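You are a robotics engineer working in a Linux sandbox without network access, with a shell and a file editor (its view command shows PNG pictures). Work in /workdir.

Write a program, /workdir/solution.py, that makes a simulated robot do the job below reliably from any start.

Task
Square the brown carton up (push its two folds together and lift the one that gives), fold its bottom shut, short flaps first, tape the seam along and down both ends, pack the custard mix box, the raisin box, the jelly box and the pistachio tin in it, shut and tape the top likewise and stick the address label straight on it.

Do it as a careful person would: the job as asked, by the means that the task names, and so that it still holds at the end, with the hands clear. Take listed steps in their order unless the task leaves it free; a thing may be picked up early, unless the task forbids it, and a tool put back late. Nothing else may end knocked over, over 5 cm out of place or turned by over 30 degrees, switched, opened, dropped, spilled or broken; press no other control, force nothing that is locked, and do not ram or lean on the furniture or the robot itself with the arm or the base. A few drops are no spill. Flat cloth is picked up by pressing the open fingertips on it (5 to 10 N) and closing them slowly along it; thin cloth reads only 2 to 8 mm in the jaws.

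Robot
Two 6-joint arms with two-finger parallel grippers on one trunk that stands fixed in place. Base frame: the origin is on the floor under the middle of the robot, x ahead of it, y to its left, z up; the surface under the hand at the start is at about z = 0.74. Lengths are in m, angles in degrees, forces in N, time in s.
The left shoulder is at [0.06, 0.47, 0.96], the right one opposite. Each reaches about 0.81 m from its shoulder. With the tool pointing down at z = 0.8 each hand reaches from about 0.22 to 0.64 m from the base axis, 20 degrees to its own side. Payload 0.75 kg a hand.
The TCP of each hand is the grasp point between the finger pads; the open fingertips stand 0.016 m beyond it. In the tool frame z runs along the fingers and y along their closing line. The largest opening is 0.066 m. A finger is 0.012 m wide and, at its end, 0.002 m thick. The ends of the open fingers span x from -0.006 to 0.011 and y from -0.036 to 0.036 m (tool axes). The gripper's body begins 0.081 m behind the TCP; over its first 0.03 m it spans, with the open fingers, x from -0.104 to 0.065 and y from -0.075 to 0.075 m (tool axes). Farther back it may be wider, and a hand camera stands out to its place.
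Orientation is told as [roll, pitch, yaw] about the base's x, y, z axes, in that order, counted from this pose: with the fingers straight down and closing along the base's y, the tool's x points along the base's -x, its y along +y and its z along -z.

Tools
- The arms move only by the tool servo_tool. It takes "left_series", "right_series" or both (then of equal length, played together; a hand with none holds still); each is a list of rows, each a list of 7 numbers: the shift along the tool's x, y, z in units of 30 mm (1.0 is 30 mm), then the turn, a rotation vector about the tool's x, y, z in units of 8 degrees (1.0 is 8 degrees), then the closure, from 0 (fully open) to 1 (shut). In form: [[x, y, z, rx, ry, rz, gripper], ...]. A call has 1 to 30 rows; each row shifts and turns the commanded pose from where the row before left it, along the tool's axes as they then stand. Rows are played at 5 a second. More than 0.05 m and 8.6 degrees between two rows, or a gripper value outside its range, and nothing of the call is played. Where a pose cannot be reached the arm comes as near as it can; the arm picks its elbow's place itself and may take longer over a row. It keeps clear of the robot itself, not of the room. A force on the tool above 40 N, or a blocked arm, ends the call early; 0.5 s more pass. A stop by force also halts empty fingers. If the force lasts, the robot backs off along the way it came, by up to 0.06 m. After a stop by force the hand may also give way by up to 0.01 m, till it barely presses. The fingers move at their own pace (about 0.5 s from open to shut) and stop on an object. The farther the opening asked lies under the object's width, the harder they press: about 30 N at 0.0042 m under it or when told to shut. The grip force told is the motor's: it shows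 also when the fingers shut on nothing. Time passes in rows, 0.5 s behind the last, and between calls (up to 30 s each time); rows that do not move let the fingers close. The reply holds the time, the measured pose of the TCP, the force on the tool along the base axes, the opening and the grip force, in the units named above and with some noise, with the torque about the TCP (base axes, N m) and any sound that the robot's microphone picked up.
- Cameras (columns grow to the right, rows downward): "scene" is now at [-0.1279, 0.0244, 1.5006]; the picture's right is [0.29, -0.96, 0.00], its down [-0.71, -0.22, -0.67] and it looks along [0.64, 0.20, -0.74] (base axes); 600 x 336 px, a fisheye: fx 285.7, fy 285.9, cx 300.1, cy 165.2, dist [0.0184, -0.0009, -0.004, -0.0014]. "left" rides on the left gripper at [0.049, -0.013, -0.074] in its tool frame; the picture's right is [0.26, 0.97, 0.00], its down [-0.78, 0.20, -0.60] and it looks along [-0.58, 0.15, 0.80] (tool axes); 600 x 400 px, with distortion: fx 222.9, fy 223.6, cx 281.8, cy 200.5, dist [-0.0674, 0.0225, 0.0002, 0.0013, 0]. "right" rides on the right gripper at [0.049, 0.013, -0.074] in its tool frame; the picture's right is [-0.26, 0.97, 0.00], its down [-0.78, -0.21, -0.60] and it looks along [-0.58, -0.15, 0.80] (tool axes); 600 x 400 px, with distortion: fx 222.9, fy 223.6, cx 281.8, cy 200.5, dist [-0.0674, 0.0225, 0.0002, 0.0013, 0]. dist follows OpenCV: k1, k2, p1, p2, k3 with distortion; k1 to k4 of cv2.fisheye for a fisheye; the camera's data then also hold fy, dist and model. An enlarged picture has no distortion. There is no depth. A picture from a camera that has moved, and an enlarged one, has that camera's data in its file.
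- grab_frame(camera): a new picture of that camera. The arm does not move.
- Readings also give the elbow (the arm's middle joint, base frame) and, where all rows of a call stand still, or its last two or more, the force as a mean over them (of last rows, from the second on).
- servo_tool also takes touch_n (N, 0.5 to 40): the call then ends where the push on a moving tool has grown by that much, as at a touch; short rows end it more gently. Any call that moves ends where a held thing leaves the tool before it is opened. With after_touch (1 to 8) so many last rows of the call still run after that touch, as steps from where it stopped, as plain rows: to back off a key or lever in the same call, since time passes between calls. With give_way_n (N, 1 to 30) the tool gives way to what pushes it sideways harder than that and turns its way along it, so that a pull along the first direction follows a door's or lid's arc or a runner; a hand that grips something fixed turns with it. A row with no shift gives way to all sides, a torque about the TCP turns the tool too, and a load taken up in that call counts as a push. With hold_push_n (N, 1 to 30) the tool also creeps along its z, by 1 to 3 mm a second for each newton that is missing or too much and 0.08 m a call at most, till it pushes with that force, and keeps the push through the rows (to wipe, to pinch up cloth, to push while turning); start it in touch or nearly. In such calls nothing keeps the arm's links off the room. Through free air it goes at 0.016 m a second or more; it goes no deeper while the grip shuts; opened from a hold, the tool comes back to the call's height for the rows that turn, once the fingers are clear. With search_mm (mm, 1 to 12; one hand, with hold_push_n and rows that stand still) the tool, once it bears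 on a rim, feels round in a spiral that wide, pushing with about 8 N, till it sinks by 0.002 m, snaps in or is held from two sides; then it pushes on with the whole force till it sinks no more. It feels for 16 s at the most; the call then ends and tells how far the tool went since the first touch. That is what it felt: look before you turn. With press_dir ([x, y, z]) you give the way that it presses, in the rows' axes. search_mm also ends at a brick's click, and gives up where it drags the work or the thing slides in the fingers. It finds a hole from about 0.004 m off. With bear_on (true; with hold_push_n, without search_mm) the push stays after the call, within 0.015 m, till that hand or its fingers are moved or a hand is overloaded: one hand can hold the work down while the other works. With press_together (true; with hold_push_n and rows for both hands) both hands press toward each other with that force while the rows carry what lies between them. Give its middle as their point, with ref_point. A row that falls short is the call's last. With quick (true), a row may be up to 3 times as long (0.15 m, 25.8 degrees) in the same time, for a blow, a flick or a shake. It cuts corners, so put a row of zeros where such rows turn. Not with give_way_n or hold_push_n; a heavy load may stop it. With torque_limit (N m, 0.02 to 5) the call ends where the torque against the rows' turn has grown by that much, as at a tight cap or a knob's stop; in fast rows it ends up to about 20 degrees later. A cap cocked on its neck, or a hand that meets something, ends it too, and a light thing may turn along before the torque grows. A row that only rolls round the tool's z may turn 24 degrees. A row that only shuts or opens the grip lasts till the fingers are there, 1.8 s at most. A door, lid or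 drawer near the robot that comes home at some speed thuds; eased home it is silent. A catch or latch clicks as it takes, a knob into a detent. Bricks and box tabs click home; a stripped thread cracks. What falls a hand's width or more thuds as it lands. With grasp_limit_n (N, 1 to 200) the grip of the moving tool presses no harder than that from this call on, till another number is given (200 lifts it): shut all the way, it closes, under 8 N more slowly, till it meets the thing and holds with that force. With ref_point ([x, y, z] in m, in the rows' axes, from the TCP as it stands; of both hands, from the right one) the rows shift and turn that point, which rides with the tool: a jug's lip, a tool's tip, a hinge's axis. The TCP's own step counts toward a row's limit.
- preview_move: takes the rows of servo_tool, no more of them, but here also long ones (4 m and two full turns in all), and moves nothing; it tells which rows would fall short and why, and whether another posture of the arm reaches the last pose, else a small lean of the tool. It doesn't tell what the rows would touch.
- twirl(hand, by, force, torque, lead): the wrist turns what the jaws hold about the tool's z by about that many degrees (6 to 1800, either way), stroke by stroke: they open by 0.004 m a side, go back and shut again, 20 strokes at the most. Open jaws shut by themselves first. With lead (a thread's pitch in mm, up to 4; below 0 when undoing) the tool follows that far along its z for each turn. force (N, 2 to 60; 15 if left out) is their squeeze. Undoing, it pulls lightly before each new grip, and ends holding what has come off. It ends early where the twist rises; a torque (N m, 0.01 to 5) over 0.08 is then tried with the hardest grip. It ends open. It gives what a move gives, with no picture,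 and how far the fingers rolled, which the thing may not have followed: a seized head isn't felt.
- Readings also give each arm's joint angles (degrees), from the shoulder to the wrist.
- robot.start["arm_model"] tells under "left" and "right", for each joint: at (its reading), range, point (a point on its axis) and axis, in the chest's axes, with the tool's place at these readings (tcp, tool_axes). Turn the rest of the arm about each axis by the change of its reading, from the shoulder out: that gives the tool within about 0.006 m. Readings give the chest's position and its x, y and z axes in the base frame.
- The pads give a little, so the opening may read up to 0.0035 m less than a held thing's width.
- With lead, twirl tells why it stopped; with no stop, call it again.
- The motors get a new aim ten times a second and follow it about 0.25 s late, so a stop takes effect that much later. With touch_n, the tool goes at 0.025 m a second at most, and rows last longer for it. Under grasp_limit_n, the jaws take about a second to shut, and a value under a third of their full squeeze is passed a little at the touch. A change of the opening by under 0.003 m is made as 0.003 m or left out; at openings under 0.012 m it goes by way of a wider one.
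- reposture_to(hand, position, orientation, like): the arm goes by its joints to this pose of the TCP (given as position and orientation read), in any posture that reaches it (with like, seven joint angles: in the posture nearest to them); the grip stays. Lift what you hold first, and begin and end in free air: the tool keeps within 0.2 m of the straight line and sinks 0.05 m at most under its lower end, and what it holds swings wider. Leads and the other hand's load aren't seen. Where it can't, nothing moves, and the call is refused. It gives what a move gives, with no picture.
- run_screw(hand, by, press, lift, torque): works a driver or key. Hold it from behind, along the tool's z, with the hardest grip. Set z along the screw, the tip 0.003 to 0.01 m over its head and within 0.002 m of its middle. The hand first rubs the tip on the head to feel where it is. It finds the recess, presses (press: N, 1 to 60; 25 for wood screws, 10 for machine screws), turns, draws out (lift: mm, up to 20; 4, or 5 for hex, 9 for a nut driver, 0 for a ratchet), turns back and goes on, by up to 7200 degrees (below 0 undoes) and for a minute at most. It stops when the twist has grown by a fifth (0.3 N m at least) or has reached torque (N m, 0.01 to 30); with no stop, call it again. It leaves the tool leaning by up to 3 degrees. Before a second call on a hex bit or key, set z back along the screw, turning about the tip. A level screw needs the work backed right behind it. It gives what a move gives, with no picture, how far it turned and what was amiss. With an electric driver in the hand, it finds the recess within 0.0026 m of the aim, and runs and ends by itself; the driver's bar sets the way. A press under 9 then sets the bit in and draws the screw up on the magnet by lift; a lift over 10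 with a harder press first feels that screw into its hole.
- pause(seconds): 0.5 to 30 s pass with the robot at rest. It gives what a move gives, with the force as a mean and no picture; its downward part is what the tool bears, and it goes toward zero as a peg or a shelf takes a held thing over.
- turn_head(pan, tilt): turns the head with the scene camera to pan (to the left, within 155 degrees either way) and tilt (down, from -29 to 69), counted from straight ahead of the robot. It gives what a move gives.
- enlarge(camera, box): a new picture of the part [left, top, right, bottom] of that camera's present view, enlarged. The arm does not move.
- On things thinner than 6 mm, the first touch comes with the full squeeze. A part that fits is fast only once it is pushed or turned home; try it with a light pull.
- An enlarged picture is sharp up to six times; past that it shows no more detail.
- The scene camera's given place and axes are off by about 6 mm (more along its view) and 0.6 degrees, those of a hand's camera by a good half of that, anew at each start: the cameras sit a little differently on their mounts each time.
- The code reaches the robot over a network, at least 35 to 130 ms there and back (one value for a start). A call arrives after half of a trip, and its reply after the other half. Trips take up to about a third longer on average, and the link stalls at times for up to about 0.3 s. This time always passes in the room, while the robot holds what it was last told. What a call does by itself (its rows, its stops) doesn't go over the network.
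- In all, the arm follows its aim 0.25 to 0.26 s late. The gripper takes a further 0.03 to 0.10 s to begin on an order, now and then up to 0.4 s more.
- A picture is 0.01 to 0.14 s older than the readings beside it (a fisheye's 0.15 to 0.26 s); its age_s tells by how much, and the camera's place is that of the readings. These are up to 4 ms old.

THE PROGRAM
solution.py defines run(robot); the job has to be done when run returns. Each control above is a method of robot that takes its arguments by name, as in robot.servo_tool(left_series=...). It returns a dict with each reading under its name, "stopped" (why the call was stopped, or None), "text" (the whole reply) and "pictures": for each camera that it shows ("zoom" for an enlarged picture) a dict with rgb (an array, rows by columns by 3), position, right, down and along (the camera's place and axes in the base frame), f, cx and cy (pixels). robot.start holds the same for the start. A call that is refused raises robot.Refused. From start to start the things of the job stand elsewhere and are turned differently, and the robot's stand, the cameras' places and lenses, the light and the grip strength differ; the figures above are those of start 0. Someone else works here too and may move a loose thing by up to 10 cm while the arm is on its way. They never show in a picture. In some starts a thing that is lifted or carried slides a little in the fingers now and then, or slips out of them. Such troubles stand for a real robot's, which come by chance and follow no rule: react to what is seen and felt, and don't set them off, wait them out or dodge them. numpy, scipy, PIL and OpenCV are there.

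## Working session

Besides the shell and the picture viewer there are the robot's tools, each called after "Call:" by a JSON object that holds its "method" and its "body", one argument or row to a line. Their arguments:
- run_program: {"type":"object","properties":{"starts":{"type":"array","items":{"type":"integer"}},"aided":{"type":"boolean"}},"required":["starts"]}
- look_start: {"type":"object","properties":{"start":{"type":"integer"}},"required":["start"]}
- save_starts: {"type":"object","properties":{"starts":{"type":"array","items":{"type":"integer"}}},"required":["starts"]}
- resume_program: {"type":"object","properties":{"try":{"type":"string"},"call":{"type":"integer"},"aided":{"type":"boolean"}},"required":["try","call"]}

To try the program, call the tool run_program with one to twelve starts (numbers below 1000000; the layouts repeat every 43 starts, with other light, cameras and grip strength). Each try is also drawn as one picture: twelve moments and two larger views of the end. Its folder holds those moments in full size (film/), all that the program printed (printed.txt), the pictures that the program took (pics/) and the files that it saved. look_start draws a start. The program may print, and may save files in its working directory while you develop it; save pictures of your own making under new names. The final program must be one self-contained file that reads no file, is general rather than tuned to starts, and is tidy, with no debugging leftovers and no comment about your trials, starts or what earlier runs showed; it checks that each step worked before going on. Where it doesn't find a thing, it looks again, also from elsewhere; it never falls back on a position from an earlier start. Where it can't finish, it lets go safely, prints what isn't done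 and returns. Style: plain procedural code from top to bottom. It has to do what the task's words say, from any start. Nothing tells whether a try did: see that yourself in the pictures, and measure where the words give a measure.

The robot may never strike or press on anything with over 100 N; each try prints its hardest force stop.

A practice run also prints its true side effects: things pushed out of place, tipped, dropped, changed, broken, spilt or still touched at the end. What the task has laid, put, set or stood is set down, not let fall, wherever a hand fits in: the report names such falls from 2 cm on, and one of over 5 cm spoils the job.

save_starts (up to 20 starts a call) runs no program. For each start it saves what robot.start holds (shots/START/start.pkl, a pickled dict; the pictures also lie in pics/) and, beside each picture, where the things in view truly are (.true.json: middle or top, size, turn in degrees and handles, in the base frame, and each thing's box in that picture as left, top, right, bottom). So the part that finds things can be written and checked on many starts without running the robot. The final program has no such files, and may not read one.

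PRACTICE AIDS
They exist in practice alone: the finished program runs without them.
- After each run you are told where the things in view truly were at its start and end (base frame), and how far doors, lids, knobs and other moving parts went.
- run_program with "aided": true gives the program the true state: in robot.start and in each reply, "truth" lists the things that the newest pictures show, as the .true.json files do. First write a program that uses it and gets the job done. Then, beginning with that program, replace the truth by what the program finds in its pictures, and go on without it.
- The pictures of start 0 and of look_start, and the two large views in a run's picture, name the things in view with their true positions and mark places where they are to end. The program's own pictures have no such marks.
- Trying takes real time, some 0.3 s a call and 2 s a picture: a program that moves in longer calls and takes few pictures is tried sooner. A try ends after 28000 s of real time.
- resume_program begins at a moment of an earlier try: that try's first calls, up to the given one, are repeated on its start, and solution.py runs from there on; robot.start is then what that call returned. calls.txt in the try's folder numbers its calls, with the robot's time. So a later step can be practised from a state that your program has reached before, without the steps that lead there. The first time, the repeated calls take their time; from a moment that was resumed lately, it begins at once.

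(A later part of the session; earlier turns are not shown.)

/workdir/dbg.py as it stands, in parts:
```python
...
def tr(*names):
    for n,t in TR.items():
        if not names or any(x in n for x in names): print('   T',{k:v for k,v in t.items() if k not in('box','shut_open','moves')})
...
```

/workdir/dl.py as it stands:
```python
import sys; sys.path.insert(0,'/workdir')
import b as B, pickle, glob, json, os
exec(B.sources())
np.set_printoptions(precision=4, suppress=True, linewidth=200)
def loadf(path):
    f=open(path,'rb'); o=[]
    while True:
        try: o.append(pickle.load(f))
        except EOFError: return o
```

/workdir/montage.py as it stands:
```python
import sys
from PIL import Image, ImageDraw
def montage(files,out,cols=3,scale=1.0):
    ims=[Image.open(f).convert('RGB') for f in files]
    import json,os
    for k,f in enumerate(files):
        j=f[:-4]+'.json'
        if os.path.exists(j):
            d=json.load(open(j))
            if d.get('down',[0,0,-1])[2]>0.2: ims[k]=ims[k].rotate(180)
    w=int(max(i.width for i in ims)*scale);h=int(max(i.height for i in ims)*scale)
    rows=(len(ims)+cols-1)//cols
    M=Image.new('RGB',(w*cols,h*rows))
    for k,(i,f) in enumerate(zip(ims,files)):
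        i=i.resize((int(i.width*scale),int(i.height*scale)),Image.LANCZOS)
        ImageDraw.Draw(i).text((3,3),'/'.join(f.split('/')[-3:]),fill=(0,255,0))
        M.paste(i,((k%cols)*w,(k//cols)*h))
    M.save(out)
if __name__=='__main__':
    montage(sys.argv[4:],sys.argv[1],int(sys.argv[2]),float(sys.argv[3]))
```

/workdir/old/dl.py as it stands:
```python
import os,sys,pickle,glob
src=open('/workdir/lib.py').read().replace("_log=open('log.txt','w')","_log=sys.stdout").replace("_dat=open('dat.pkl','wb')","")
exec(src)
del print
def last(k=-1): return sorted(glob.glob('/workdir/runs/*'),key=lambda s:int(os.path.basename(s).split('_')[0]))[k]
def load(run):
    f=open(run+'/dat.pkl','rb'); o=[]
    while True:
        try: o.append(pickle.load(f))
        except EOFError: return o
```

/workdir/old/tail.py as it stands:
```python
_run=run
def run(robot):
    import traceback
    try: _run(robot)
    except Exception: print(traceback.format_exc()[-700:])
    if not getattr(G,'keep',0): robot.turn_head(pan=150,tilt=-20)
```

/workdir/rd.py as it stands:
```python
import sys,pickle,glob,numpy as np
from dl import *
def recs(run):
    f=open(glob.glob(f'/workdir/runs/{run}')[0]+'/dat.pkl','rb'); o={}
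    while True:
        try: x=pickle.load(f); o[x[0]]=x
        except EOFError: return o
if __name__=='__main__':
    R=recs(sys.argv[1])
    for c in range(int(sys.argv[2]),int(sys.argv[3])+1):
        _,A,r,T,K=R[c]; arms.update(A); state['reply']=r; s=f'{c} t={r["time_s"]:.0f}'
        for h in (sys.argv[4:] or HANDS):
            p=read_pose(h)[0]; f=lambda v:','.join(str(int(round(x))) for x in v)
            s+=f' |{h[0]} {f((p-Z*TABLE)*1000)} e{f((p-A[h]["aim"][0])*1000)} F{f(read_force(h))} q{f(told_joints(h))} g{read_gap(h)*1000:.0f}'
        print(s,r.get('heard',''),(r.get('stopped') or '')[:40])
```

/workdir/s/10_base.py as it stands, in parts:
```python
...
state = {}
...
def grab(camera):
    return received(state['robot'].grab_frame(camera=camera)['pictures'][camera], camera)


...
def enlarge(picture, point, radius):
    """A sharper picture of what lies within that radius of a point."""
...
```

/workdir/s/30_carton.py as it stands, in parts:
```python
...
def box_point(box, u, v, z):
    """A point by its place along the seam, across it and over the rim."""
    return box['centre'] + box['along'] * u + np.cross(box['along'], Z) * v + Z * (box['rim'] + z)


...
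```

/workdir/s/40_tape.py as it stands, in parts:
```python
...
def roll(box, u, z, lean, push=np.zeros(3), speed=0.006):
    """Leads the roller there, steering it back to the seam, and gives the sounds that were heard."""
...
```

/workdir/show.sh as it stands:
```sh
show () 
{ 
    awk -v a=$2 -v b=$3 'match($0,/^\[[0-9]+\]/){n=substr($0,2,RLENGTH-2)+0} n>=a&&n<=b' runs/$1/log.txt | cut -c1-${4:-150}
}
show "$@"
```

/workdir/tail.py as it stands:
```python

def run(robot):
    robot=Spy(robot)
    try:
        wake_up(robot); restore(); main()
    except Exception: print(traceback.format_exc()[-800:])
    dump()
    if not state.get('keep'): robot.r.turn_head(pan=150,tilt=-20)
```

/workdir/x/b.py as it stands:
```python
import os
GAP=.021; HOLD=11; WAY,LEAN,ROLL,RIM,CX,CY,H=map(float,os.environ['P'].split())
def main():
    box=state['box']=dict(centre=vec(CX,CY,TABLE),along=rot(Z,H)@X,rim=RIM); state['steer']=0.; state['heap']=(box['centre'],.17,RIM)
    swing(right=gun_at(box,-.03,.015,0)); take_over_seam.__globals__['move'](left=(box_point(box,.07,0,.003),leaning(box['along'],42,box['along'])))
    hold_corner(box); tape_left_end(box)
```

```bash
cd /workdir && grep -h -E "hang|^\[[0-9]+\] .*gun 0" runs/101_*/log.txt | cut -c1-200 | head -90
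```

```text
[206] gun 0.022 13.7 |l 340,-151,191 e-2,-1,7 F-1,-1,23 |r 478,-805,7 e-2,1,-3 F-2,2,3
[209] gun 0.0217 32.3 |r 477,-807,161 e-3,-2,-4 F1,-1,-8
[214] hang true=-211,-21,32 dR=-1,-1,0 c=377,-214
[326] gun 0.022 12.3 |l 333,-153,191 e0,0,7 F-1,3,24 |r 487,-802,9 e1,2,-1 F-4,3,1
[329] gun 0.0217 32.8 |r 485,-805,163 e-1,-1,-2 F1,0,-7
[334] hang true=-216,-8,31 dR=-2,0,0 c=365,-212
[688] gun 0.022 12.0 |l 338,-150,116 e-1,0,6 F-2,6,26 |r 486,-808,7 e-1,0,-3 F-1,1,2
[691] gun 0.0217 32.6 |r 485,-807,162 e-2,0,-3 F2,-2,-7
[696] hang true=-213,-18,30 dR=0,-1,0 c=365,-211
[767] gun 0.022 12.0 |l 339,-149,116 e1,0,6 F-1,2,25 |r 488,-801,7 e-2,2,-3 F0,0,3
[770] gun 0.0217 32.8 |r 491,-802,165 e1,1,0 F0,2,-7
[775] hang true=-212,-15,28 dR=2,0,0 c=365,-211
[842] gun 0.022 12.9 |l 340,-149,116 e1,0,6 F-3,7,27 |r 495,-803,9 e-2,0,-1 F-3,2,2
[845] gun 0.0217 32.8 |r 495,-801,163 e-2,2,-2 F1,-1,-7
[850] hang true=-213,-13,29 dR=0,-1,0 c=365,-211
[924] gun 0.022 13.1 |l 340,-149,116 e1,1,6 F-4,7,27 |r 385,-470,9 e-1,1,-1 F1,-2,4
[927] gun 0.0217 32.2 |r 384,-472,162 e-2,-1,-3 F0,0,-8
[932] hang true=-212,-10,30 dR=-1,-1,0 c=365,-211
[159] gun 0.022 12.7 |l 342,-152,189 e-4,-1,5 F-2,3,25 |r 488,-533,9 e-1,1,-1 F-2,0,4
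[162] gun 0.0217 32.6 |r 486,-537,164 e-3,-3,-1 F0,0,-7
[167] hang true=-212,-13,27 dR=-3,-1,0 c=376,-213
[553] gun 0.022 12.9 |l 342,-148,115 e-1,1,5 F-4,7,26 |r 493,-531,9 e-2,0,-1 F1,0,5
[556] gun 0.0217 32.7 |r 493,-530,163 e-2,0,-2 F2,-1,-7
[562] hang true=-211,-17,27 dR=-2,0,0 c=371,-214
[206] gun 0.022 13.2 |l 342,-149,190 e-2,0,6 F-1,0,25 |r 479,-803,7 e-1,1,-3 F2,-2,6
[209] gun 0.0217 32.8 |r 478,-806,163 e-3,-2,-2 F0,-1,-7
[214] hang true=-211,-23,30 dR=-2,-1,0 c=377,-210
STOP 259 stopped in row 1 (right hand): the force on the tool changed by as much as was asked; the commanded pose now l
[277] gun 0.022 12.9 |l 342,-151,190 e-2,0,6 F-2,1,23 |r 473,-551,10 e-2,1,0 F0,0,4
[280] gun 0.0218 30.6 |r 474,-552,162 e-1,1,-3 F1,0,-7
[285] hang true=-215,-5,28 dR=-3,-1,0 c=385,-212
[648] gun 0.022 12.4 |l 315,-208,161 e-25,-42,51 F0,2,2 |r 476,-553,9 e-1,0,-1 F1,0,4
[651] gun 0.0218 30.4 |r 477,-553,164 e0,0,-1 F5,-2,-6
[656] hang true=-212,-6,31 dR=1,0,0 c=374,-230
[717] gun 0.022 12.6 |l 323,-127,105 e-2,4,-5 F-2,3,22 |r 476,-555,9 e-2,0,-1 F-2,0,4
[720] gun 0.0218 30.6 |r 476,-554,162 e-2,1,-3 F1,0,-7
[725] hang true=-203,-3,28 dR=0,0,0 c=374,-230
[785] gun 0.022 11.7 |l 341,-159,113 e-1,2,3 F-1,2,24 |r 480,-553,8 e-2,0,-2 F-1,0,2
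[788] gun 0.0218 30.4 |r 480,-555,163 e-3,-1,-2 F1,0,-7
[793] hang true=-232,-3,30 dR=4,0,-1 c=374,-230
[880] gun 0.022 12.4 |l 336,-153,112 e1,0,2 F-2,1,22 |r 490,-550,10 e1,1,0 F2,-1,5
[883] gun 0.0218 31.0 |r 488,-549,165 e-1,1,0 F0,0,-8
[888] hang true=-221,38,31 dR=2,0,0 c=374,-230
[172] gun 0.022 13.0 |l 343,-148,189 e-2,0,5 F-1,1,24 |r 430,-596,9 e-1,2,-1 F0,0,3
[175] gun 0.022 20.6 |r 427,-601,163 e-4,-3,-2 F0,0,-8
[180] hang true=-208,-6,26 dR=4,1,0 c=381,-212
[594] gun 0.022 13.1 |l 336,-159,115 e1,1,5 F-4,8,27 |r 441,-593,10 e-1,2,0 F0,-1,5
[597] gun 0.022 20.9 |r 438,-595,161 e-4,0,-4 F1,0,-7
[603] hang true=-210,-8,27 dR=0,-1,0 c=369,-223
[699] gun 0.022 12.8 |l 336,-159,115 e0,1,5 F-2,2,23 |r 447,-591,9 e-1,2,-1 F0,0,5
[702] gun 0.022 21.2 |r 444,-592,162 e-4,1,-3 F2,-1,-7
[708] hang true=-209,-4,28 dR=3,1,0 c=369,-223
[777] gun 0.022 13.1 |l 335,-159,115 e0,1,5 F-3,4,25 |r 447,-596,8 e-1,0,-2 F1,-1,4
[780] gun 0.022 21.4 |r 444,-596,162 e-3,0,-3 F1,-2,-7
[786] hang true=-212,-11,27 dR=1,0,0 c=369,-223
[847] gun 0.022 13.0 |l 339,-160,115 e2,2,5 F-1,2,24 |r 453,-602,9 e-2,-1,-1 F2,-1,3
[850] gun 0.022 20.6 |r 451,-599,164 e-3,1,-1 F1,0,-7
[856] hang true=-215,-14,27 dR=-2,-1,0 c=369,-223
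[159] gun 0.0222 12.9 |l 342,-148,189 e-2,0,5 F-2,2,22 |r 414,-547,10 e-2,2,0 F0,0,4
[162] gun 0.0218 33.1 |r 411,-551,164 e-5,-2,-1 F2,0,-7
[167] hang true=-212,-5,24 dR=3,1,0 c=387,-205
STOP 369 stopped in row 8 (right hand): the force on the tool changed by as much as was asked; the commanded pose now l
STOP 419 stopped in row 26 (right hand): the force on the tool changed by as much as was asked; the commanded pose now 
STOP 421 stopped in row 2 (right hand): the force on the tool changed by as much as was asked; the commanded pose now l
[173] gun 0.0222 12.5 |l 344,-154,190 e-2,0,6 F1,-3,23 |r 397,-571,10 e0,4,0 F0,0,5
[176] gun 0.0218 32.3 |r 393,-578,165 e-5,-3,0 F0,0,-7
[181] hang true=-214,-2,31 dR=-2,0,0 c=390,-215
[532] gun 0.022 13.9 |l 338,-161,116 e-1,1,6 F-6,8,27 |r 402,-571,10 e-2,1,0 F-1,0,3
[535] gun 0.0218 32.3 |r 398,-573,164 e-6,-1,-1 F1,-1,-6
[541] hang true=-206,-12,30 dR=-4,-1,0 c=384,-220
[157] gun 0.0221 12.6 |l 341,-153,191 e-3,-1,7 F-2,0,24 |r 415,-594,8 e-2,1,-2 F-2,1,2
[160] gun 0.0218 31.5 |r 414,-599,164 e-3,-3,-1 F2,0,-7
[165] hang true=-208,-9,31 dR=-2,0,1 c=383,-216
[521] gun 0.0221 11.7 |l 346,-141,117 e1,3,7 F-1,4,25 |r 428,-590,8 e1,2,-2 F-1,1,5
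[524] gun 0.0218 32.0 |r 421,-596,166 e-6,-4,1 F2,-2,-7
[530] hang true=-207,-11,30 dR=-2,0,0 c=374,-209
[175] gun 0.0218 12.3 |l 343,-152,190 e-3,-1,6 F-3,7,26 |r 448,-589,11 e1,1,1 F-1,0,3
[178] gun 0.0218 19.8 |r 446,-595,165 e-2,-4,0 F0,0,-6
[183] hang true=-209,2,28 dR=0,0,1 c=381,-213
[560] gun 0.0221 11.9 |l 336,-163,116 e-1,0,6 F-2,5,26 |r 452,-584,8 e-2,1,-2 F0,0,3
[563] gun 0.0218 19.5 |r 451,-587,164 e-3,-2,-1 F3,-1,-6
[568] hang true=-211,-5,29 dR=1,0,0 c=368,-222
[658] gun 0.0218 12.0 |l 337,-163,116 e2,1,6 F-2,3,24 |r 460,-582,10 e1,1,0 F0,-1,5
[661] gun 0.0218 20.0 |r 456,-585,164 e-3,-2,-1 F1,0,-7
[666] hang true=-217,0,30 dR=0,0,0 c=369,-222
[174] gun 0.0256 12.5 |l 339,-149,190 e-3,1,6 F-2,4,24 |r 405,-543,9 e-1,2,-1 F1,-1,2
[177] gun 0.0218 32.3 |r 402,-547,163 e-4,-2,-2 F3,-1,-6
[182] hang true=-211,-5,26 dR=1,0,0 c=371,-209
[553] gun 0.022 13.5 |l 340,-149,115 e-1,2,5 F-4,7,26 |r 414,-539,9 e-1,2,-1 F-2,-1,3
[556] gun 0.0218 32.4 |r 410,-547,164 e-5,-6,-1 F2,-1,-7
```

```bash
cd /workdir && ls runs/101_start45 | head -60; ls runs/101_start45/pics | awk -F_ '$1>=195 && $1<=216'; grep -E "seen .* (scene|right) [0-9-]+,[0-9]{5}" runs/101_*/log.txt | grep right | cut -c1-120; grep -h "seen" runs/101_start44/log.txt | sed -n 10,22p
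```

```text
calls.txt
dat.pkl
film
film.png
log.txt
pics
printed.txt
seen_01.jpg
seen_02.jpg
seen_03.jpg
seen_04.jpg
seen_05.jpg
seen_06.jpg
seen_07.jpg
seen_08.jpg
seen_09.jpg
seen_10.jpg
seen_11.jpg
seen_12.jpg
seen_13.jpg
seen_14.jpg
seen_15.jpg
seen_16.jpg
seen_17.jpg
seen_18.jpg
seen_19.jpg
seen_20.jpg
seen_21.jpg
seen_22.jpg
seen_23.jpg
seen_24.jpg
seen_25.jpg
seen_26.jpg
seen_27.jpg
seen_28.jpg
seen_29.jpg
seen_30.jpg
seen_31.jpg
seen_32.jpg
seen_33.jpg
seen_34.jpg
seen_35.jpg
seen_36.jpg
seen_37.jpg
seen_38.jpg
seen_39.jpg
seen_40.jpg
seen_41.jpg
seen_42.jpg
seen_43.jpg
solution.py
runs/101_start2/log.txt:[214] seen 22 right 198,43764 [-0.  0. -0. -0.] 0.53 116
runs/101_start2/log.txt:[334] seen 31 right 972,45137 [-0.5  0.  -0.  -0. ] 0.48 107
runs/101_start2/log.txt:[696] seen 62 right 308,43902 [-0.2  0.  -0.  -0. ] 0.53 108
runs/101_start2/log.txt:[775] seen 69 right 67,43865 [-0.  0. -0. -0.] 0.54 111
runs/101_start2/log.txt:[850] seen 76 right -42,45183 [-0.  0. -0. -0.] 0.54 110
runs/101_start2/log.txt:[932] seen 84 right -212,45697 [ 0.1  0.   0.  -0. ] 0.52 109
runs/101_start44/log.txt:[167] seen 16 right 282,44965 [-0.3  0.   0.   0. ] 0.51 99
runs/101_start44/log.txt:[562] seen 51 right 423,44535 [-0.2  0.   0.   0. ] 0.61 120
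runs/101_start45/log.txt:[214] seen 22 right 54,43713 [ 0.  0. -0. -0.] 0.63 130
runs/101_start47/log.txt:[285] seen 35 right 649,46215 [-0.  0. -0.  0.] 0.48 103
runs/101_start47/log.txt:[656] seen 68 right 483,45929 [0.1 0.  0.  0. ] 0.56 115
runs/101_start47/log.txt:[725] seen 75 right 498,45943 [0.2 0.  0.  0. ] 0.55 114
runs/101_start47/log.txt:[793] seen 82 right 306,44972 [0.2 0.  0.  0. ] 0.50 103
runs/101_start47/log.txt:[888] seen 92 right 747,45967 [-0.1  0.   0.   0. ] 0.48 105
runs/101_start48/log.txt:[180] seen 17 right 244,43975 [-0.7  0.   0.   0. ] 0.48 92
runs/101_start48/log.txt:[603] seen 55 right 531,45226 [-0.4  0.   0.   0. ] 0.52 98
runs/101_start48/log.txt:[708] seen 61 right 493,44717 [-0.4  0.   0.   0. ] 0.58 107
runs/101_start48/log.txt:[786] seen 68 right 456,44136 [-0.3  0.   0.   0. ] 0.49 91
runs/101_start48/log.txt:[856] seen 75 right 472,44252 [-0.4  0.  -0.   0. ] 0.56 105
runs/101_start49/log.txt:[167] seen 16 right -105,45061 [ 0.4  0.  -0.   0. ] 0.49 91
runs/101_start50/log.txt:[181] seen 17 right 274,46884 [-0.1  0.  -0.   0. ] 0.61 127
runs/101_start50/log.txt:[541] seen 48 right 138,46206 [-0.3  0.  -0.   0. ] 0.49 105
runs/101_start52/log.txt:[165] seen 16 right 492,45229 [-1.2  0.   0.   0. ] 0.52 102
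runs/101_start52/log.txt:[530] seen 47 right 871,45906 [-0.8  0.   0.   0. ] 0.60 117
runs/101_start54/log.txt:[183] seen 17 right -35,47199 [0.5 0.  0.  0. ] 0.55 124
runs/101_start54/log.txt:[568] seen 48 right 344,45714 [0.5 0.  0.  0. ] 0.57 120
runs/101_start54/log.txt:[666] seen 54 right 355,46679 [0.5 0.  0.  0. ] 0.57 124
runs/101_start55/log.txt:[182] seen 17 right 267,46123 [ 0.1  0.   0.  -0. ] 0.55 109
runs/101_start55/log.txt:[562] seen 51 right 397,45655 [-0.1  0.   0.  -0. ] 0.47 89
runs/101_start56/log.txt:[181] seen 17 right 441,48093 [ 0.  0. -0.  0.] 0.52 109
runs/101_start56/log.txt:[551] seen 48 right 262,47347 [ 0.  0. -0.  0.] 0.53 102
runs/101_start57/log.txt:[379] seen 31 right 427,43641 [-0.8  0.   0.   0. ] 0.49 92
runs/101_start57/log.txt:[765] seen 69 right 606,44169 [0.1 0.  0.  0. ] 0.42 80
runs/101_start57/log.txt:[852] seen 79 right 438,43618 [ 0.4  0.   0.  -0. ] 0.42 80
runs/101_start57/log.txt:[948] seen 89 right 712,44631 [0.3 0.  0.  0. ] 0.46 87
[102] seen 10 scene 413,-211 [48.8  1.   3.4  1.9 -7.4  3.6] 0.35 67
[104] seen 11 scene 382,-210 [121.8  -2.2  -3.2  -1.8  -1.5  -0.7] 0.86 238
[106] seen 12 scene 382,-210 [121.8  -2.2  -3.3  -1.8  -1.5  -0.8] 0.88 243
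[151] seen 13 scene 381,-211 [122.3  -1.2] 0.77 136
[154] seen 14 right 526,-511 [8.7] 0.78 91
[167] seen 15 scene 282,44965 [-0.3  0.   0.   0. ] 0.51 99
[167] seen 16 right 282,44965 [-0.3  0.   0.   0. ] 0.51 99
[220] seen 17 scene 386,-213 [123.8  -1. ] 0.81 166
[227] seen 18 scene 386,-213 [123.8  -1. ] 0.80 165
[229] seen 19 scene 386,-213 [123.8  -1. ] 0.80 164
[243] seen 20 scene 293,-167 [98.7 -1.5] 0.80 117
[245] seen 21 scene 293,-167 [98.6 -1.4] 0.78 115
[247] seen 22 scene 293,-167 [98.6 -1.5] 0.78 115
```

```bash
cd /workdir && python3 montage.py v/m.png 2 1.0 runs/101_start45/seen_21.jpg runs/101_start45/seen_22.jpg runs/101_start44/seen_15.jpg runs/101_start44/seen_16.jpg; python3 rd.py 101_start45 215 230 right; ./show.sh 101_start44 167 200 150
```

```text
215 t=398 |r 560,-456,212 e1,1,0 F0,0,-2 q-20,32,85,61,83,-52 g22  
216 t=399 |r 550,-443,209 e0,0,-3 F8,-2,-6 q-18,31,89,62,82,-53 g22  
217 t=400 |r 549,-441,211 e-1,0,-1 F10,-9,-6 q-18,30,90,62,82,-53 g22 rip 
218 t=402 |r 547,-439,232 e-3,2,-2 F5,-5,-7 q-18,28,89,61,83,-50 g22 rip 
219 t=403 |r 550,-438,234 e-3,4,0 F-5,2,-4 q-18,28,88,61,83,-49 g22  
220 t=404 |r 549,-438,231 e-2,2,-3 F9,-9,-5 q-18,28,88,61,83,-49 g22  
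221 t=406 |r 550,-437,253 e-2,3,-3 F3,-5,-8 q-18,27,86,61,84,-47 g22 rip 
222 t=407 |r 551,-440,254 e-1,2,-1 F-5,1,-4 q-18,27,86,61,85,-46 g22  
223 t=408 |r 549,-438,252 e-2,3,-4 F10,-9,-6 q-18,27,87,61,84,-46 g22  
224 t=411 |r 531,-404,315 e-3,8,-2 F5,-3,-3 q-12,12,90,52,76,-41 g22 rip 
225 t=415 |r 497,-357,360 e-4,3,-3 F5,0,-2 q0,-3,95,36,65,-35 g22  
226 t=417 |r 478,-326,380 e-6,6,5 F2,1,2 q9,-9,97,25,58,-24 g27 rip 
227 t=419 |r 469,-316,385 e-7,4,15 F3,-3,21 q13,-12,100,19,54,-18 g27  
228 t=421 |r 443,-282,392 e-3,-2,18 F5,-2,24 q24,-16,102,5,50,-2 g27 rip 
229 t=424 |r 424,-257,392 e-3,-3,18 F5,-2,24 q31,-17,103,-1,49,6 g27 rip 
230 t=425 |r 424,-257,392 e-3,-3,18 F3,-2,25 q31,-17,103,-1,49,6 g27  
[167] seen 15 scene 282,44965 [-0.3  0.   0.   0. ] 0.51 99
[167] seen 16 right 282,44965 [-0.3  0.   0.   0. ] 0.51 99
[167] hang true=-212,-13,27 dR=-3,-1,0 c=376,-213
[170] -0.124 -0.044  -123,0,-46 g21.7 true=-125,-2,-51 dR=0,0,1 c=376,-213
[171] -0.122 -0.044 rip -119,0,-43 g22.0 true=-121,0,-49 dR=0,0,1 c=376,-213
[172] -0.122 -0.022 rip -118,-2,-24 g22.0 true=-122,-3,-32 dR=0,0,2 c=376,-213
[173] -0.124 -0.022  -121,1,-20 g22.0 true=-124,-1,-29 dR=0,0,2 c=376,-213
[174] -0.122 -0.022  -118,0,-22 g22.0 true=-121,-4,-30 dR=-1,-1,2 c=376,-213
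[175] -0.122 0 rip -117,-2,0 g22.0 true=-121,-4,-8 dR=0,0,2 c=376,-213
[176] -0.124 0  -121,0,1 g22.0 true=-126,1,-10 dR=0,1,3 c=376,-213
[177] -0.122 0  -117,1,0 g22.0 true=-121,3,-9 dR=1,1,2 c=376,-213
[178] -0.118 0.016 rip -100,2,23 g22.0 true=-104,1,17 dR=0,0,2 c=376,-213
[179] -0.1 0.026  -95,0,29 g22.0 true=-100,2,24 dR=2,1,1 c=376,-213
[180] -0.096 0.024  -87,0,29 g22.0 true=-92,-1,25 dR=0,0,1 c=376,-213
[181] -0.096 0.015  -87,-5,16 g21.7 true=-88,6,15 dR=10,1,0 c=376,-213
[182] -0.062 0.015 rip -57,-5,15 g21.7 true=-57,-4,14 dR=1,0,0 c=376,-213
[183] -0.03 0.015 rip -27,-3,15 g21.7 true=-27,-2,14 dR=1,0,-1 c=376,-213
[188] 0.01 0.015 rip, rip 8,2,15 g21.7 true=9,-4,15 dR=-2,-1,-1 c=376,-213
[189] 0.045 0.015 rip 44,0,15 g21.7 true=44,-5,15 dR=-1,-1,0 c=376,-213
[190] 0.08 0.015 rip, rip 80,1,14 g21.7 true=77,-4,15 dR=0,-1,1 c=376,-213
[191] 0.092 0.015 rip 97,1,13 g22.0 true=93,-3,14 dR=1,-1,1 c=376,-213
[192] 0.106 0.012  121,0,0 g21.7 true=121,-6,0 dR=-1,-1,0 c=376,-213
[193] 0.122 0  132,3,-9 g21.7 true=132,-4,-9 dR=0,-1,0 c=376,-213
[194] 0.126 -0.008  132,3,-12 g21.7 true=131,-4,-11 dR=0,-1,0 c=376,-213
[195] 0.124 -0.008  128,1,-14 g21.7 true=128,-4,-15 dR=0,-1,-1 c=376,-213
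[196] 0.122 -0.008 rip 118,1,-12 g22.0 true=121,-1,-15 dR=0,-1,-1 c=376,-213
[197] 0.122 -0.025  117,1,-25 g22.0 true=120,-3,-28 dR=0,-1,-2 c=376,-213
[198] 0.124 -0.025  130,-1,-26 g22.0 true=133,-5,-31 dR=-1,-1,-2 c=376,-213
[199] 0.122 -0.025  115,1,-28 g22.0 true=120,-3,-32 dR=-1,-1,-2 c=378,-215
[200] 0.122 -0.042 rip 115,1,-39 g22.0 true=121,-4,-45 dR=0,-1,-2 c=378,-214
```

View /workdir/v/m.png

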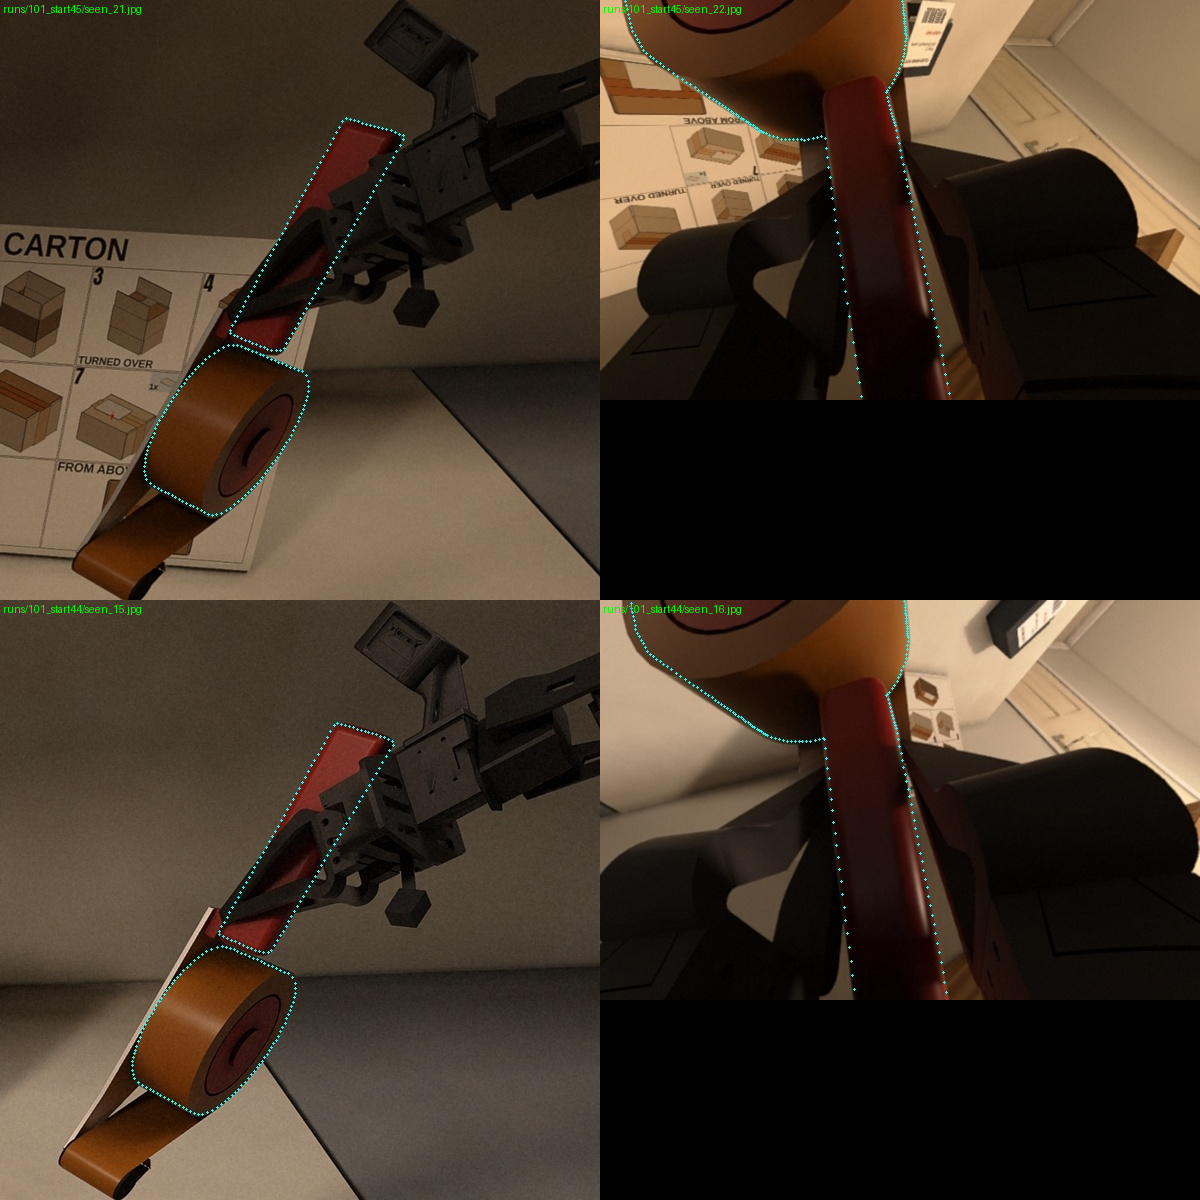

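```bash
cd /workdir && ./show.sh 101_start2 214 285 130 | grep -v seen; ./show.sh 101_start2 696 745 130 | grep -v seen
```

```text
[214] hang true=-211,-21,32 dR=-1,-1,0 c=377,-214
[218] -0.124 -0.044  -123,0,-45 g21.7 true=-122,-4,-46 dR=0,-1,0 c=377,-214
[219] -0.122 -0.044 rip -121,-1,-42 g22.0 true=-122,-5,-47 dR=-1,-1,1 c=377,-214
[220] -0.122 -0.022 rip -119,-3,-23 g22.0 true=-120,-7,-31 dR=0,-1,3 c=377,-214
[221] -0.124 -0.022  -121,0,-20 g22.0 true=-123,-5,-28 dR=-1,-1,2 c=377,-214
[222] -0.122 -0.022  -119,-1,-20 g22.0 true=-121,-3,-29 dR=0,0,3 c=377,-214
[223] -0.122 0 rip -118,0,-1 g22.0 true=-121,-5,-10 dR=-1,-1,3 c=377,-214
[224] -0.124 0  -120,2,0 g22.0 true=-123,-1,-10 dR=0,-1,3 c=377,-214
[225] -0.122 0  -118,0,-1 g22.4 true=-121,-6,-13 dR=-1,-1,3 c=377,-214
[226] -0.118 0.016  -98,-1,22 g22.0 true=-101,-3,14 dR=1,0,2 c=377,-214
[227] -0.1 0.026  -93,-1,27 g22.0 true=-95,-1,24 dR=2,0,1 c=377,-214
[228] -0.096 0.024  -88,0,25 g21.7 true=-89,-5,23 dR=-2,0,0 c=377,-214
[229] -0.096 0.015 rip -86,-4,15 g22.0 true=-84,-11,14 dR=-2,-1,-1 c=377,-214
[230] -0.062 0.015 rip -60,-4,15 g21.7 true=-58,-13,14 dR=-3,-1,-1 c=377,-214
[231] -0.03 0.015 rip -30,-4,15 g21.7 true=-28,-12,14 dR=-3,-1,-1 c=377,-214
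[236] 0.01 0.015 rip, rip 1,4,15 g21.7 true=3,-10,15 dR=-1,-3,-1 c=377,-214
[237] 0.045 0.015 rip 34,2,14 g21.7 true=31,-13,15 dR=-2,-3,1 c=376,-214
[238] 0.08 0.015 rip, rip 69,1,11 g22.0 true=62,-14,15 dR=-1,-3,2 c=376,-215
[239] 0.092 0.015  89,0,9 g22.0 true=81,-17,16 dR=-1,-4,3 c=376,-215
[240] 0.106 0.012  105,4,6 g22.0 true=99,-14,15 dR=-1,-4,3 c=376,-215
[241] 0.122 0 rip 126,2,-14 g21.7 true=129,-11,-14 dR=0,-2,-1 c=376,-215
[242] 0.126 -0.008  126,3,-16 g21.7 true=128,-10,-14 dR=0,-3,0 c=376,-215
[243] 0.124 -0.008  124,2,-18 g21.7 true=127,-11,-18 dR=1,-3,-1 c=376,-215
[244] 0.122 -0.008 rip 115,1,-16 g22.0 true=121,-13,-19 dR=0,-3,-2 c=378,-215
[245] 0.122 -0.025  113,-1,-27 g22.0 true=122,-19,-34 dR=1,-4,-4 c=378,-215
[246] 0.124 -0.025  122,-3,-31 g22.4 true=132,-18,-39 dR=1,-3,-4 c=378,-215
[247] 0.122 -0.025  109,2,-32 g22.4 true=122,-15,-38 dR=1,-5,-4 c=381,-216
[248] 0.122 -0.042  108,2,-44 g22.4 true=122,-18,-51 dR=2,-6,-4 c=381,-216
[249] 0.124 -0.042  122,-3,-48 g22.4 true=138,-21,-58 dR=2,-6,-5 c=381,-216
[250] 0.122 -0.042  104,2,-49 g22.4 true=123,-20,-58 dR=3,-7,-5 c=384,-216
[251] 0.124 -0.008  124,1,-18 g22.4 true=142,-22,-27 dR=3,-7,-4 c=384,-216
[252] 0.122 -0.008  101,4,-13 g22.7 true=124,-20,-23 dR=3,-8,-5 c=388,-217
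[253] 0.122 -0.025  100,1,-26 g22.7 true=125,-25,-36 dR=3,-8,-5 c=388,-217
[254] 0.124 -0.025  122,-4,-32 g22.7 true=147,-26,-42 dR=3,-8,-5 c=388,-217
[255] 0.122 -0.025  95,4,-28 g22.7 true=126,-21,-39 dR=4,-9,-6 c=392,-218
[256] 0.122 -0.042  100,1,-43 g22.7 true=130,-24,-54 dR=3,-9,-5 c=392,-218
[257] 0.124 -0.042  122,-4,-47 g22.7 true=153,-26,-58 dR=3,-9,-5 c=392,-218
[258] 0.122 -0.042  92,3,-46 g22.7 true=125,-23,-58 dR=4,-9,-5 c=395,-218
[259] 0.122 -0.046  94,-2,-46 g22.7 true=129,-27,-54 dR=3,-9,-5 c=395,-218
[260] 0.122 -0.046  94,-3,-46 g22.7 true=127,-22,-52 dR=2,-7,-5 c=395,-218
[261] 0.122 -0.046  95,-2,-47 g22.7 true=129,-22,-51 dR=3,-7,-5 c=395,-218
[262] 0.124 -0.048  123,-3,-55 g22.0 true=147,-10,-57 dR=0,-3,-3 c=395,-218
[263] 0.122 -0.048 snap 100,0,-50 g22.0 true=129,-10,-53 dR=-1,-3,-4 c=396,-219
[264] 0.145 -0.042  143,-2,-47 g22.4 true=172,-3,-52 dR=0,-2,-5 c=396,-219
TROUBLE [279] shut and tape the bottom: the right hand cannot reach [ 0.54  -0.39   1.007] swing:298<is_taped:1589<shut_and_tape:1
[696] hang true=-213,-18,30 dR=0,-1,0 c=365,-211
[699] -0.124 -0.044 rip -124,0,-46 g21.7 true=-121,-6,-46 dR=-1,-1,0 c=365,-211
[700] -0.122 -0.044  -122,1,-42 g22.0 true=-121,-3,-48 dR=0,-1,2 c=365,-211
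[701] -0.122 -0.022 rip -119,-4,-23 g22.4 true=-121,-11,-36 dR=-1,-2,4 c=365,-211
[702] -0.124 -0.022  -120,0,-20 g22.4 true=-121,-6,-32 dR=-1,-1,3 c=365,-211
[703] -0.122 -0.022  -119,2,-20 g22.4 true=-121,-5,-32 dR=-1,-1,4 c=365,-211
[704] -0.122 0 rip -118,-3,-1 g22.4 true=-121,-11,-15 dR=-2,-2,4 c=365,-211
[705] -0.124 0  -119,0,2 g22.4 true=-121,-6,-10 dR=-1,-1,3 c=365,-211
[706] -0.122 0  -119,0,0 g22.4 true=-121,-7,-12 dR=-2,-2,4 c=365,-211
[707] -0.118 0.016  -95,-1,21 g22.0 true=-95,-7,15 dR=-2,-1,2 c=365,-211
[708] -0.1 0.026  -89,-1,26 g22.0 true=-89,-8,22 dR=-3,-1,1 c=365,-211
[709] -0.096 0.024  -83,-1,24 g22.0 true=-84,-6,21 dR=-1,-1,1 c=365,-211
[710] -0.096 0.015 rip -82,-4,15 g22.0 true=-76,-3,15 dR=5,0,-1 c=365,-211
[711] -0.062 0.015 rip -54,-3,14 g22.0 true=-46,-24,16 dR=-11,-3,-2 c=365,-211
[712] -0.03 0.015  -26,2,13 g22.0 true=-16,-18,16 dR=-4,-5,-2 c=365,-211
[713] -0.03 0.022  -24,-2,16 g22.0 true=-17,-9,17 dR=0,-1,-2 c=365,-211
[714] -0.062 0.022  -55,2,20 g22.0 true=-47,-3,21 dR=1,-1,-2 c=365,-211
[715] -0.062 0.015 rip -59,-4,14 g22.0 true=-50,-13,15 dR=-3,-2,-2 c=365,-211
[716] -0.03 0.015 rip -26,-1,10 g22.4 true=-11,-2,14 dR=9,-2,-4 c=365,-211
[721] 0.01 0.015 snap 11,-13,-7 g22.7 true=40,-81,19 dR=7,-24,-5 c=365,-211
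[722] 0.01 0.022  13,-1,9 g21.7 true=22,-43,19 dR=-1,-12,-2 c=365,-211
[723] -0.03 0.022  -24,4,18 g21.7 true=-19,-41,27 dR=-3,-13,-1 c=365,-211
[724] -0.03 0.015  -29,-11,2 g22.0 true=-20,-64,18 dR=0,-17,-2 c=365,-211
[725] 0.01 0.015  4,-16,-12 g21.7 true=14,-95,22 dR=0,-26,0 c=365,-211
[726] 0.01 0.022  15,3,15 g21.7 true=24,-76,42 dR=0,-25,-1 c=365,-211
[727] -0.03 0.022  -25,3,19 g21.7 true=-22,-74,44 dR=1,-25,0 c=365,-211
[728] -0.03 0.015  -36,-25,-12 g21.7 true=-32,-103,21 dR=-1,-26,0 c=365,-211
[729] 0.01 0.015  6,-26,-22 g21.7 true=17,-104,14 dR=0,-26,0 c=365,-211
[730] 0.01 0.022  15,-1,14 g21.7 true=25,-82,43 dR=0,-26,-1 c=365,-211
[731] -0.03 0.022  -24,5,19 g21.7 true=-23,-83,50 dR=-6,-27,-1 c=365,-211
[732] -0.03 0.015  -40,-32,-18 g21.7 true=-37,-110,17 dR=0,-26,0 c=365,-211
TROUBLE [732] shut and tape the top: the tape does not stick to the seam lay_along:1478<tape_left_end:1540<shut_and_tape:1946<atte
```

```bash
cd /workdir && cat > x/q.py <<'E'
def main():
    box=state['box']; along=box['along']
    def look(n):
        p=grab('scene'); z=enlarge(p,box_point(box,-0.09,0,0.06),0.17); cv2.imwrite(f'z{n}.jpg',z['rgb'][...,::-1]); cv2.imwrite(f'r{n}.jpg',grab('right')['rgb'][...,::-1]); tr('gun')
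    roll(box,-0.096,0.024,-10,along); look(1)
    roll(box,-0.096,0.015,-5,along*2-Z*11); look(2)
E
./b.py k,q 101_start45 225
```

```text
resume 101_start45 225
```

Call:
{"method": "resume_program", "body": {
  "try": "101_start45",
  "call": 225,
  "aided": true
}}

```text
start 45: the program ran to its end; ended at 423 s after 9 calls; force stops 0; side effects: kit board was pushed out of place; kit carton back bottom is still touched; kit carton front bottom is still touched; kit gun is still touched; picture: runs/102_start45/film.png
truly, at the start (base frame, m): custard mix box middle [0.329, -0.092, 0.771], turned -97.0 degrees; brown carton inside top [0.38, -0.312, 0.818], turned -97.0 degrees; raisin box middle [0.436, -0.116, 0.765], turned -97.0 degrees; jelly box middle [0.457, 0.002, 0.764], turned -13.0 degrees; pistachio tin middle [0.351, 0.031, 0.771], turned -100.0 degrees; address label middle [0.648, -0.159, 0.815], turned -89.0 degrees; brown carton back bottom flap middle [0.317, -0.455, 0.751], turned to 0.0 degrees (shut 90.0, open 0.0); brown carton back wall middle [0.408, -0.466, 0.751], turned to 178.0 degrees (shut 90.0, open 0.0); brown carton front bottom flap middle [0.336, -0.306, 0.742], turned to 0.0 degrees (shut 90.0, open 0.0); brown carton left bottom flap middle [0.344, -0.277, 0.748], turned to 0.0 degrees (shut 90.0, open 0.0); brown carton left wall middle [0.43, -0.288, 0.748], turned to 2.0 degrees (shut 90.0, open 0.0); brown carton back top flap middle [0.498, -0.478, 0.751], turned to 0.0 degrees (shut 90.0, open 0.0); brown carton front top flap middle [0.517, -0.329, 0.742], turned to 0.0 degrees (shut 90.0, open 0.0); brown carton left top flap middle [0.517, -0.299, 0.748], turned to 0.0 degrees (shut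 90.0, open 0.0); goods board middle [0.397, -0.048, 0.745], turned -100.0 degrees
truly, at the end (base frame, m): brown carton middle [0.311, -0.251, 0.869], turned -58.0 degrees; brown carton inside top [0.376, -0.211, 0.916], turned -58.0 degrees; raisin box middle [0.468, 0.042, 0.765], turned -97.0 degrees; jelly box middle [0.488, 0.158, 0.764], turned -12.0 degrees; address label middle [0.648, -0.159, 0.815], turned -89.0 degrees; brown carton left bottom flap middle [0.34, -0.152, 0.918], turned to 90.0 degrees (shut 90.0, open 0.0); brown carton left wall middle [0.32, -0.12, 0.869], turned to 89.8 degrees (shut 90.0, open 0.0); brown carton front bottom flap middle [0.343, -0.231, 0.922], turned to 90.3 degrees (shut 90.0, open 0.0); brown carton back bottom flap middle [0.409, -0.191, 0.922], turned to 90.3 degrees (shut 90.0, open 0.0); brown carton back wall middle [0.442, -0.171, 0.869], turned to 90.2 degrees (shut 90.0, open 0.0); brown carton right bottom flap middle [0.412, -0.269, 0.918], turned to 90.0 degrees (shut 90.0, open 0.0); red tape gun middle [0.36, -0.402, 1.028], turned -154.0 degrees; brown carton front top flap middle [0.311, -0.251, 0.778], turned to 0.4 degrees (shut 90.0, open 0.0); brown carton right wall middle [0.432, -0.302, 0.869], turned to 89.8 degrees (shut 90.0, open 0.0); goods board middle [0.431, 0.113, 0.745], turned -99.0 degrees; label feeder middle [0.674, -0.158, 0.777], turned -89.0 degrees
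truly, parts that move: brown carton back bottom flap turns from 90 (shut) to 0 (open) degrees: 0 at the start, -9.6 to 90.3 on the way, 90.3 at the end; brown carton back wall turns from 90 (shut) to 0 (open) degrees: 178 at the start, 45 to 178 on the way, 90.2 at the end; brown carton front bottom flap turns from 90 (shut) to 0 (open) degrees: 0 at the start, -2.3 to 90.3 on the way, 90.3 at the end; brown carton left bottom flap turns from 90 (shut) to 0 (open) degrees: 0 at the start, 0 to 97.4 on the way, 90 at the end; brown carton left wall turns from 90 (shut) to 0 (open) degrees: 2 at the start, 2 to 135 on the way, 89.8 at the end; brown carton back top flap turns from 90 (shut) to 0 (open) degrees: 0 at the start, 0 to 3.3 on the way, 1.1 at the end; brown carton front top flap turns from 90 (shut) to 0 (open) degrees: 0 at the start, -1.7 to 2.3 on the way, 0.4 at the end; brown carton left top flap turns from 90 (shut) to 0 (open) degrees: 0 at the start, 0 to 0 on the way, -0 at the end
```

```bash
cd /workdir && cat runs/102_start45/log.txt | cut -c1-260; cd runs/102_start45; python3 ../../montage.py ../../v/m.png 2 1.0 z1.jpg r1.jpg z2.jpg r2.jpg
```

```text
[1] -0.096 0.024 snap, rip, snap -89,2,28 g11.0 true=-90,-167,6 dR=14,-30,5 c=376,-211
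   T {'name': 'red tape gun', 'centre': [0.37, -0.404, 1.046], 'size': [0.307, 0.125, 0.058], 'yaw': -164.0, 'tilt': 59, 'foot_top_z': [0.891, 1.202], 'handles': [[0.411, -0.375, 1.127]]}
[5] -0.096 0.015  -88,-13,-2 g11.0 true=-93,-203,2 dR=-5,-34,-1 c=376,-211
   T {'name': 'red tape gun', 'centre': [0.36, -0.401, 1.029], 'size': [0.307, 0.125, 0.058], 'yaw': -154.0, 'tilt': 54, 'foot_top_z': [0.88, 1.177], 'handles': [[0.401, -0.363, 1.106]]}
```

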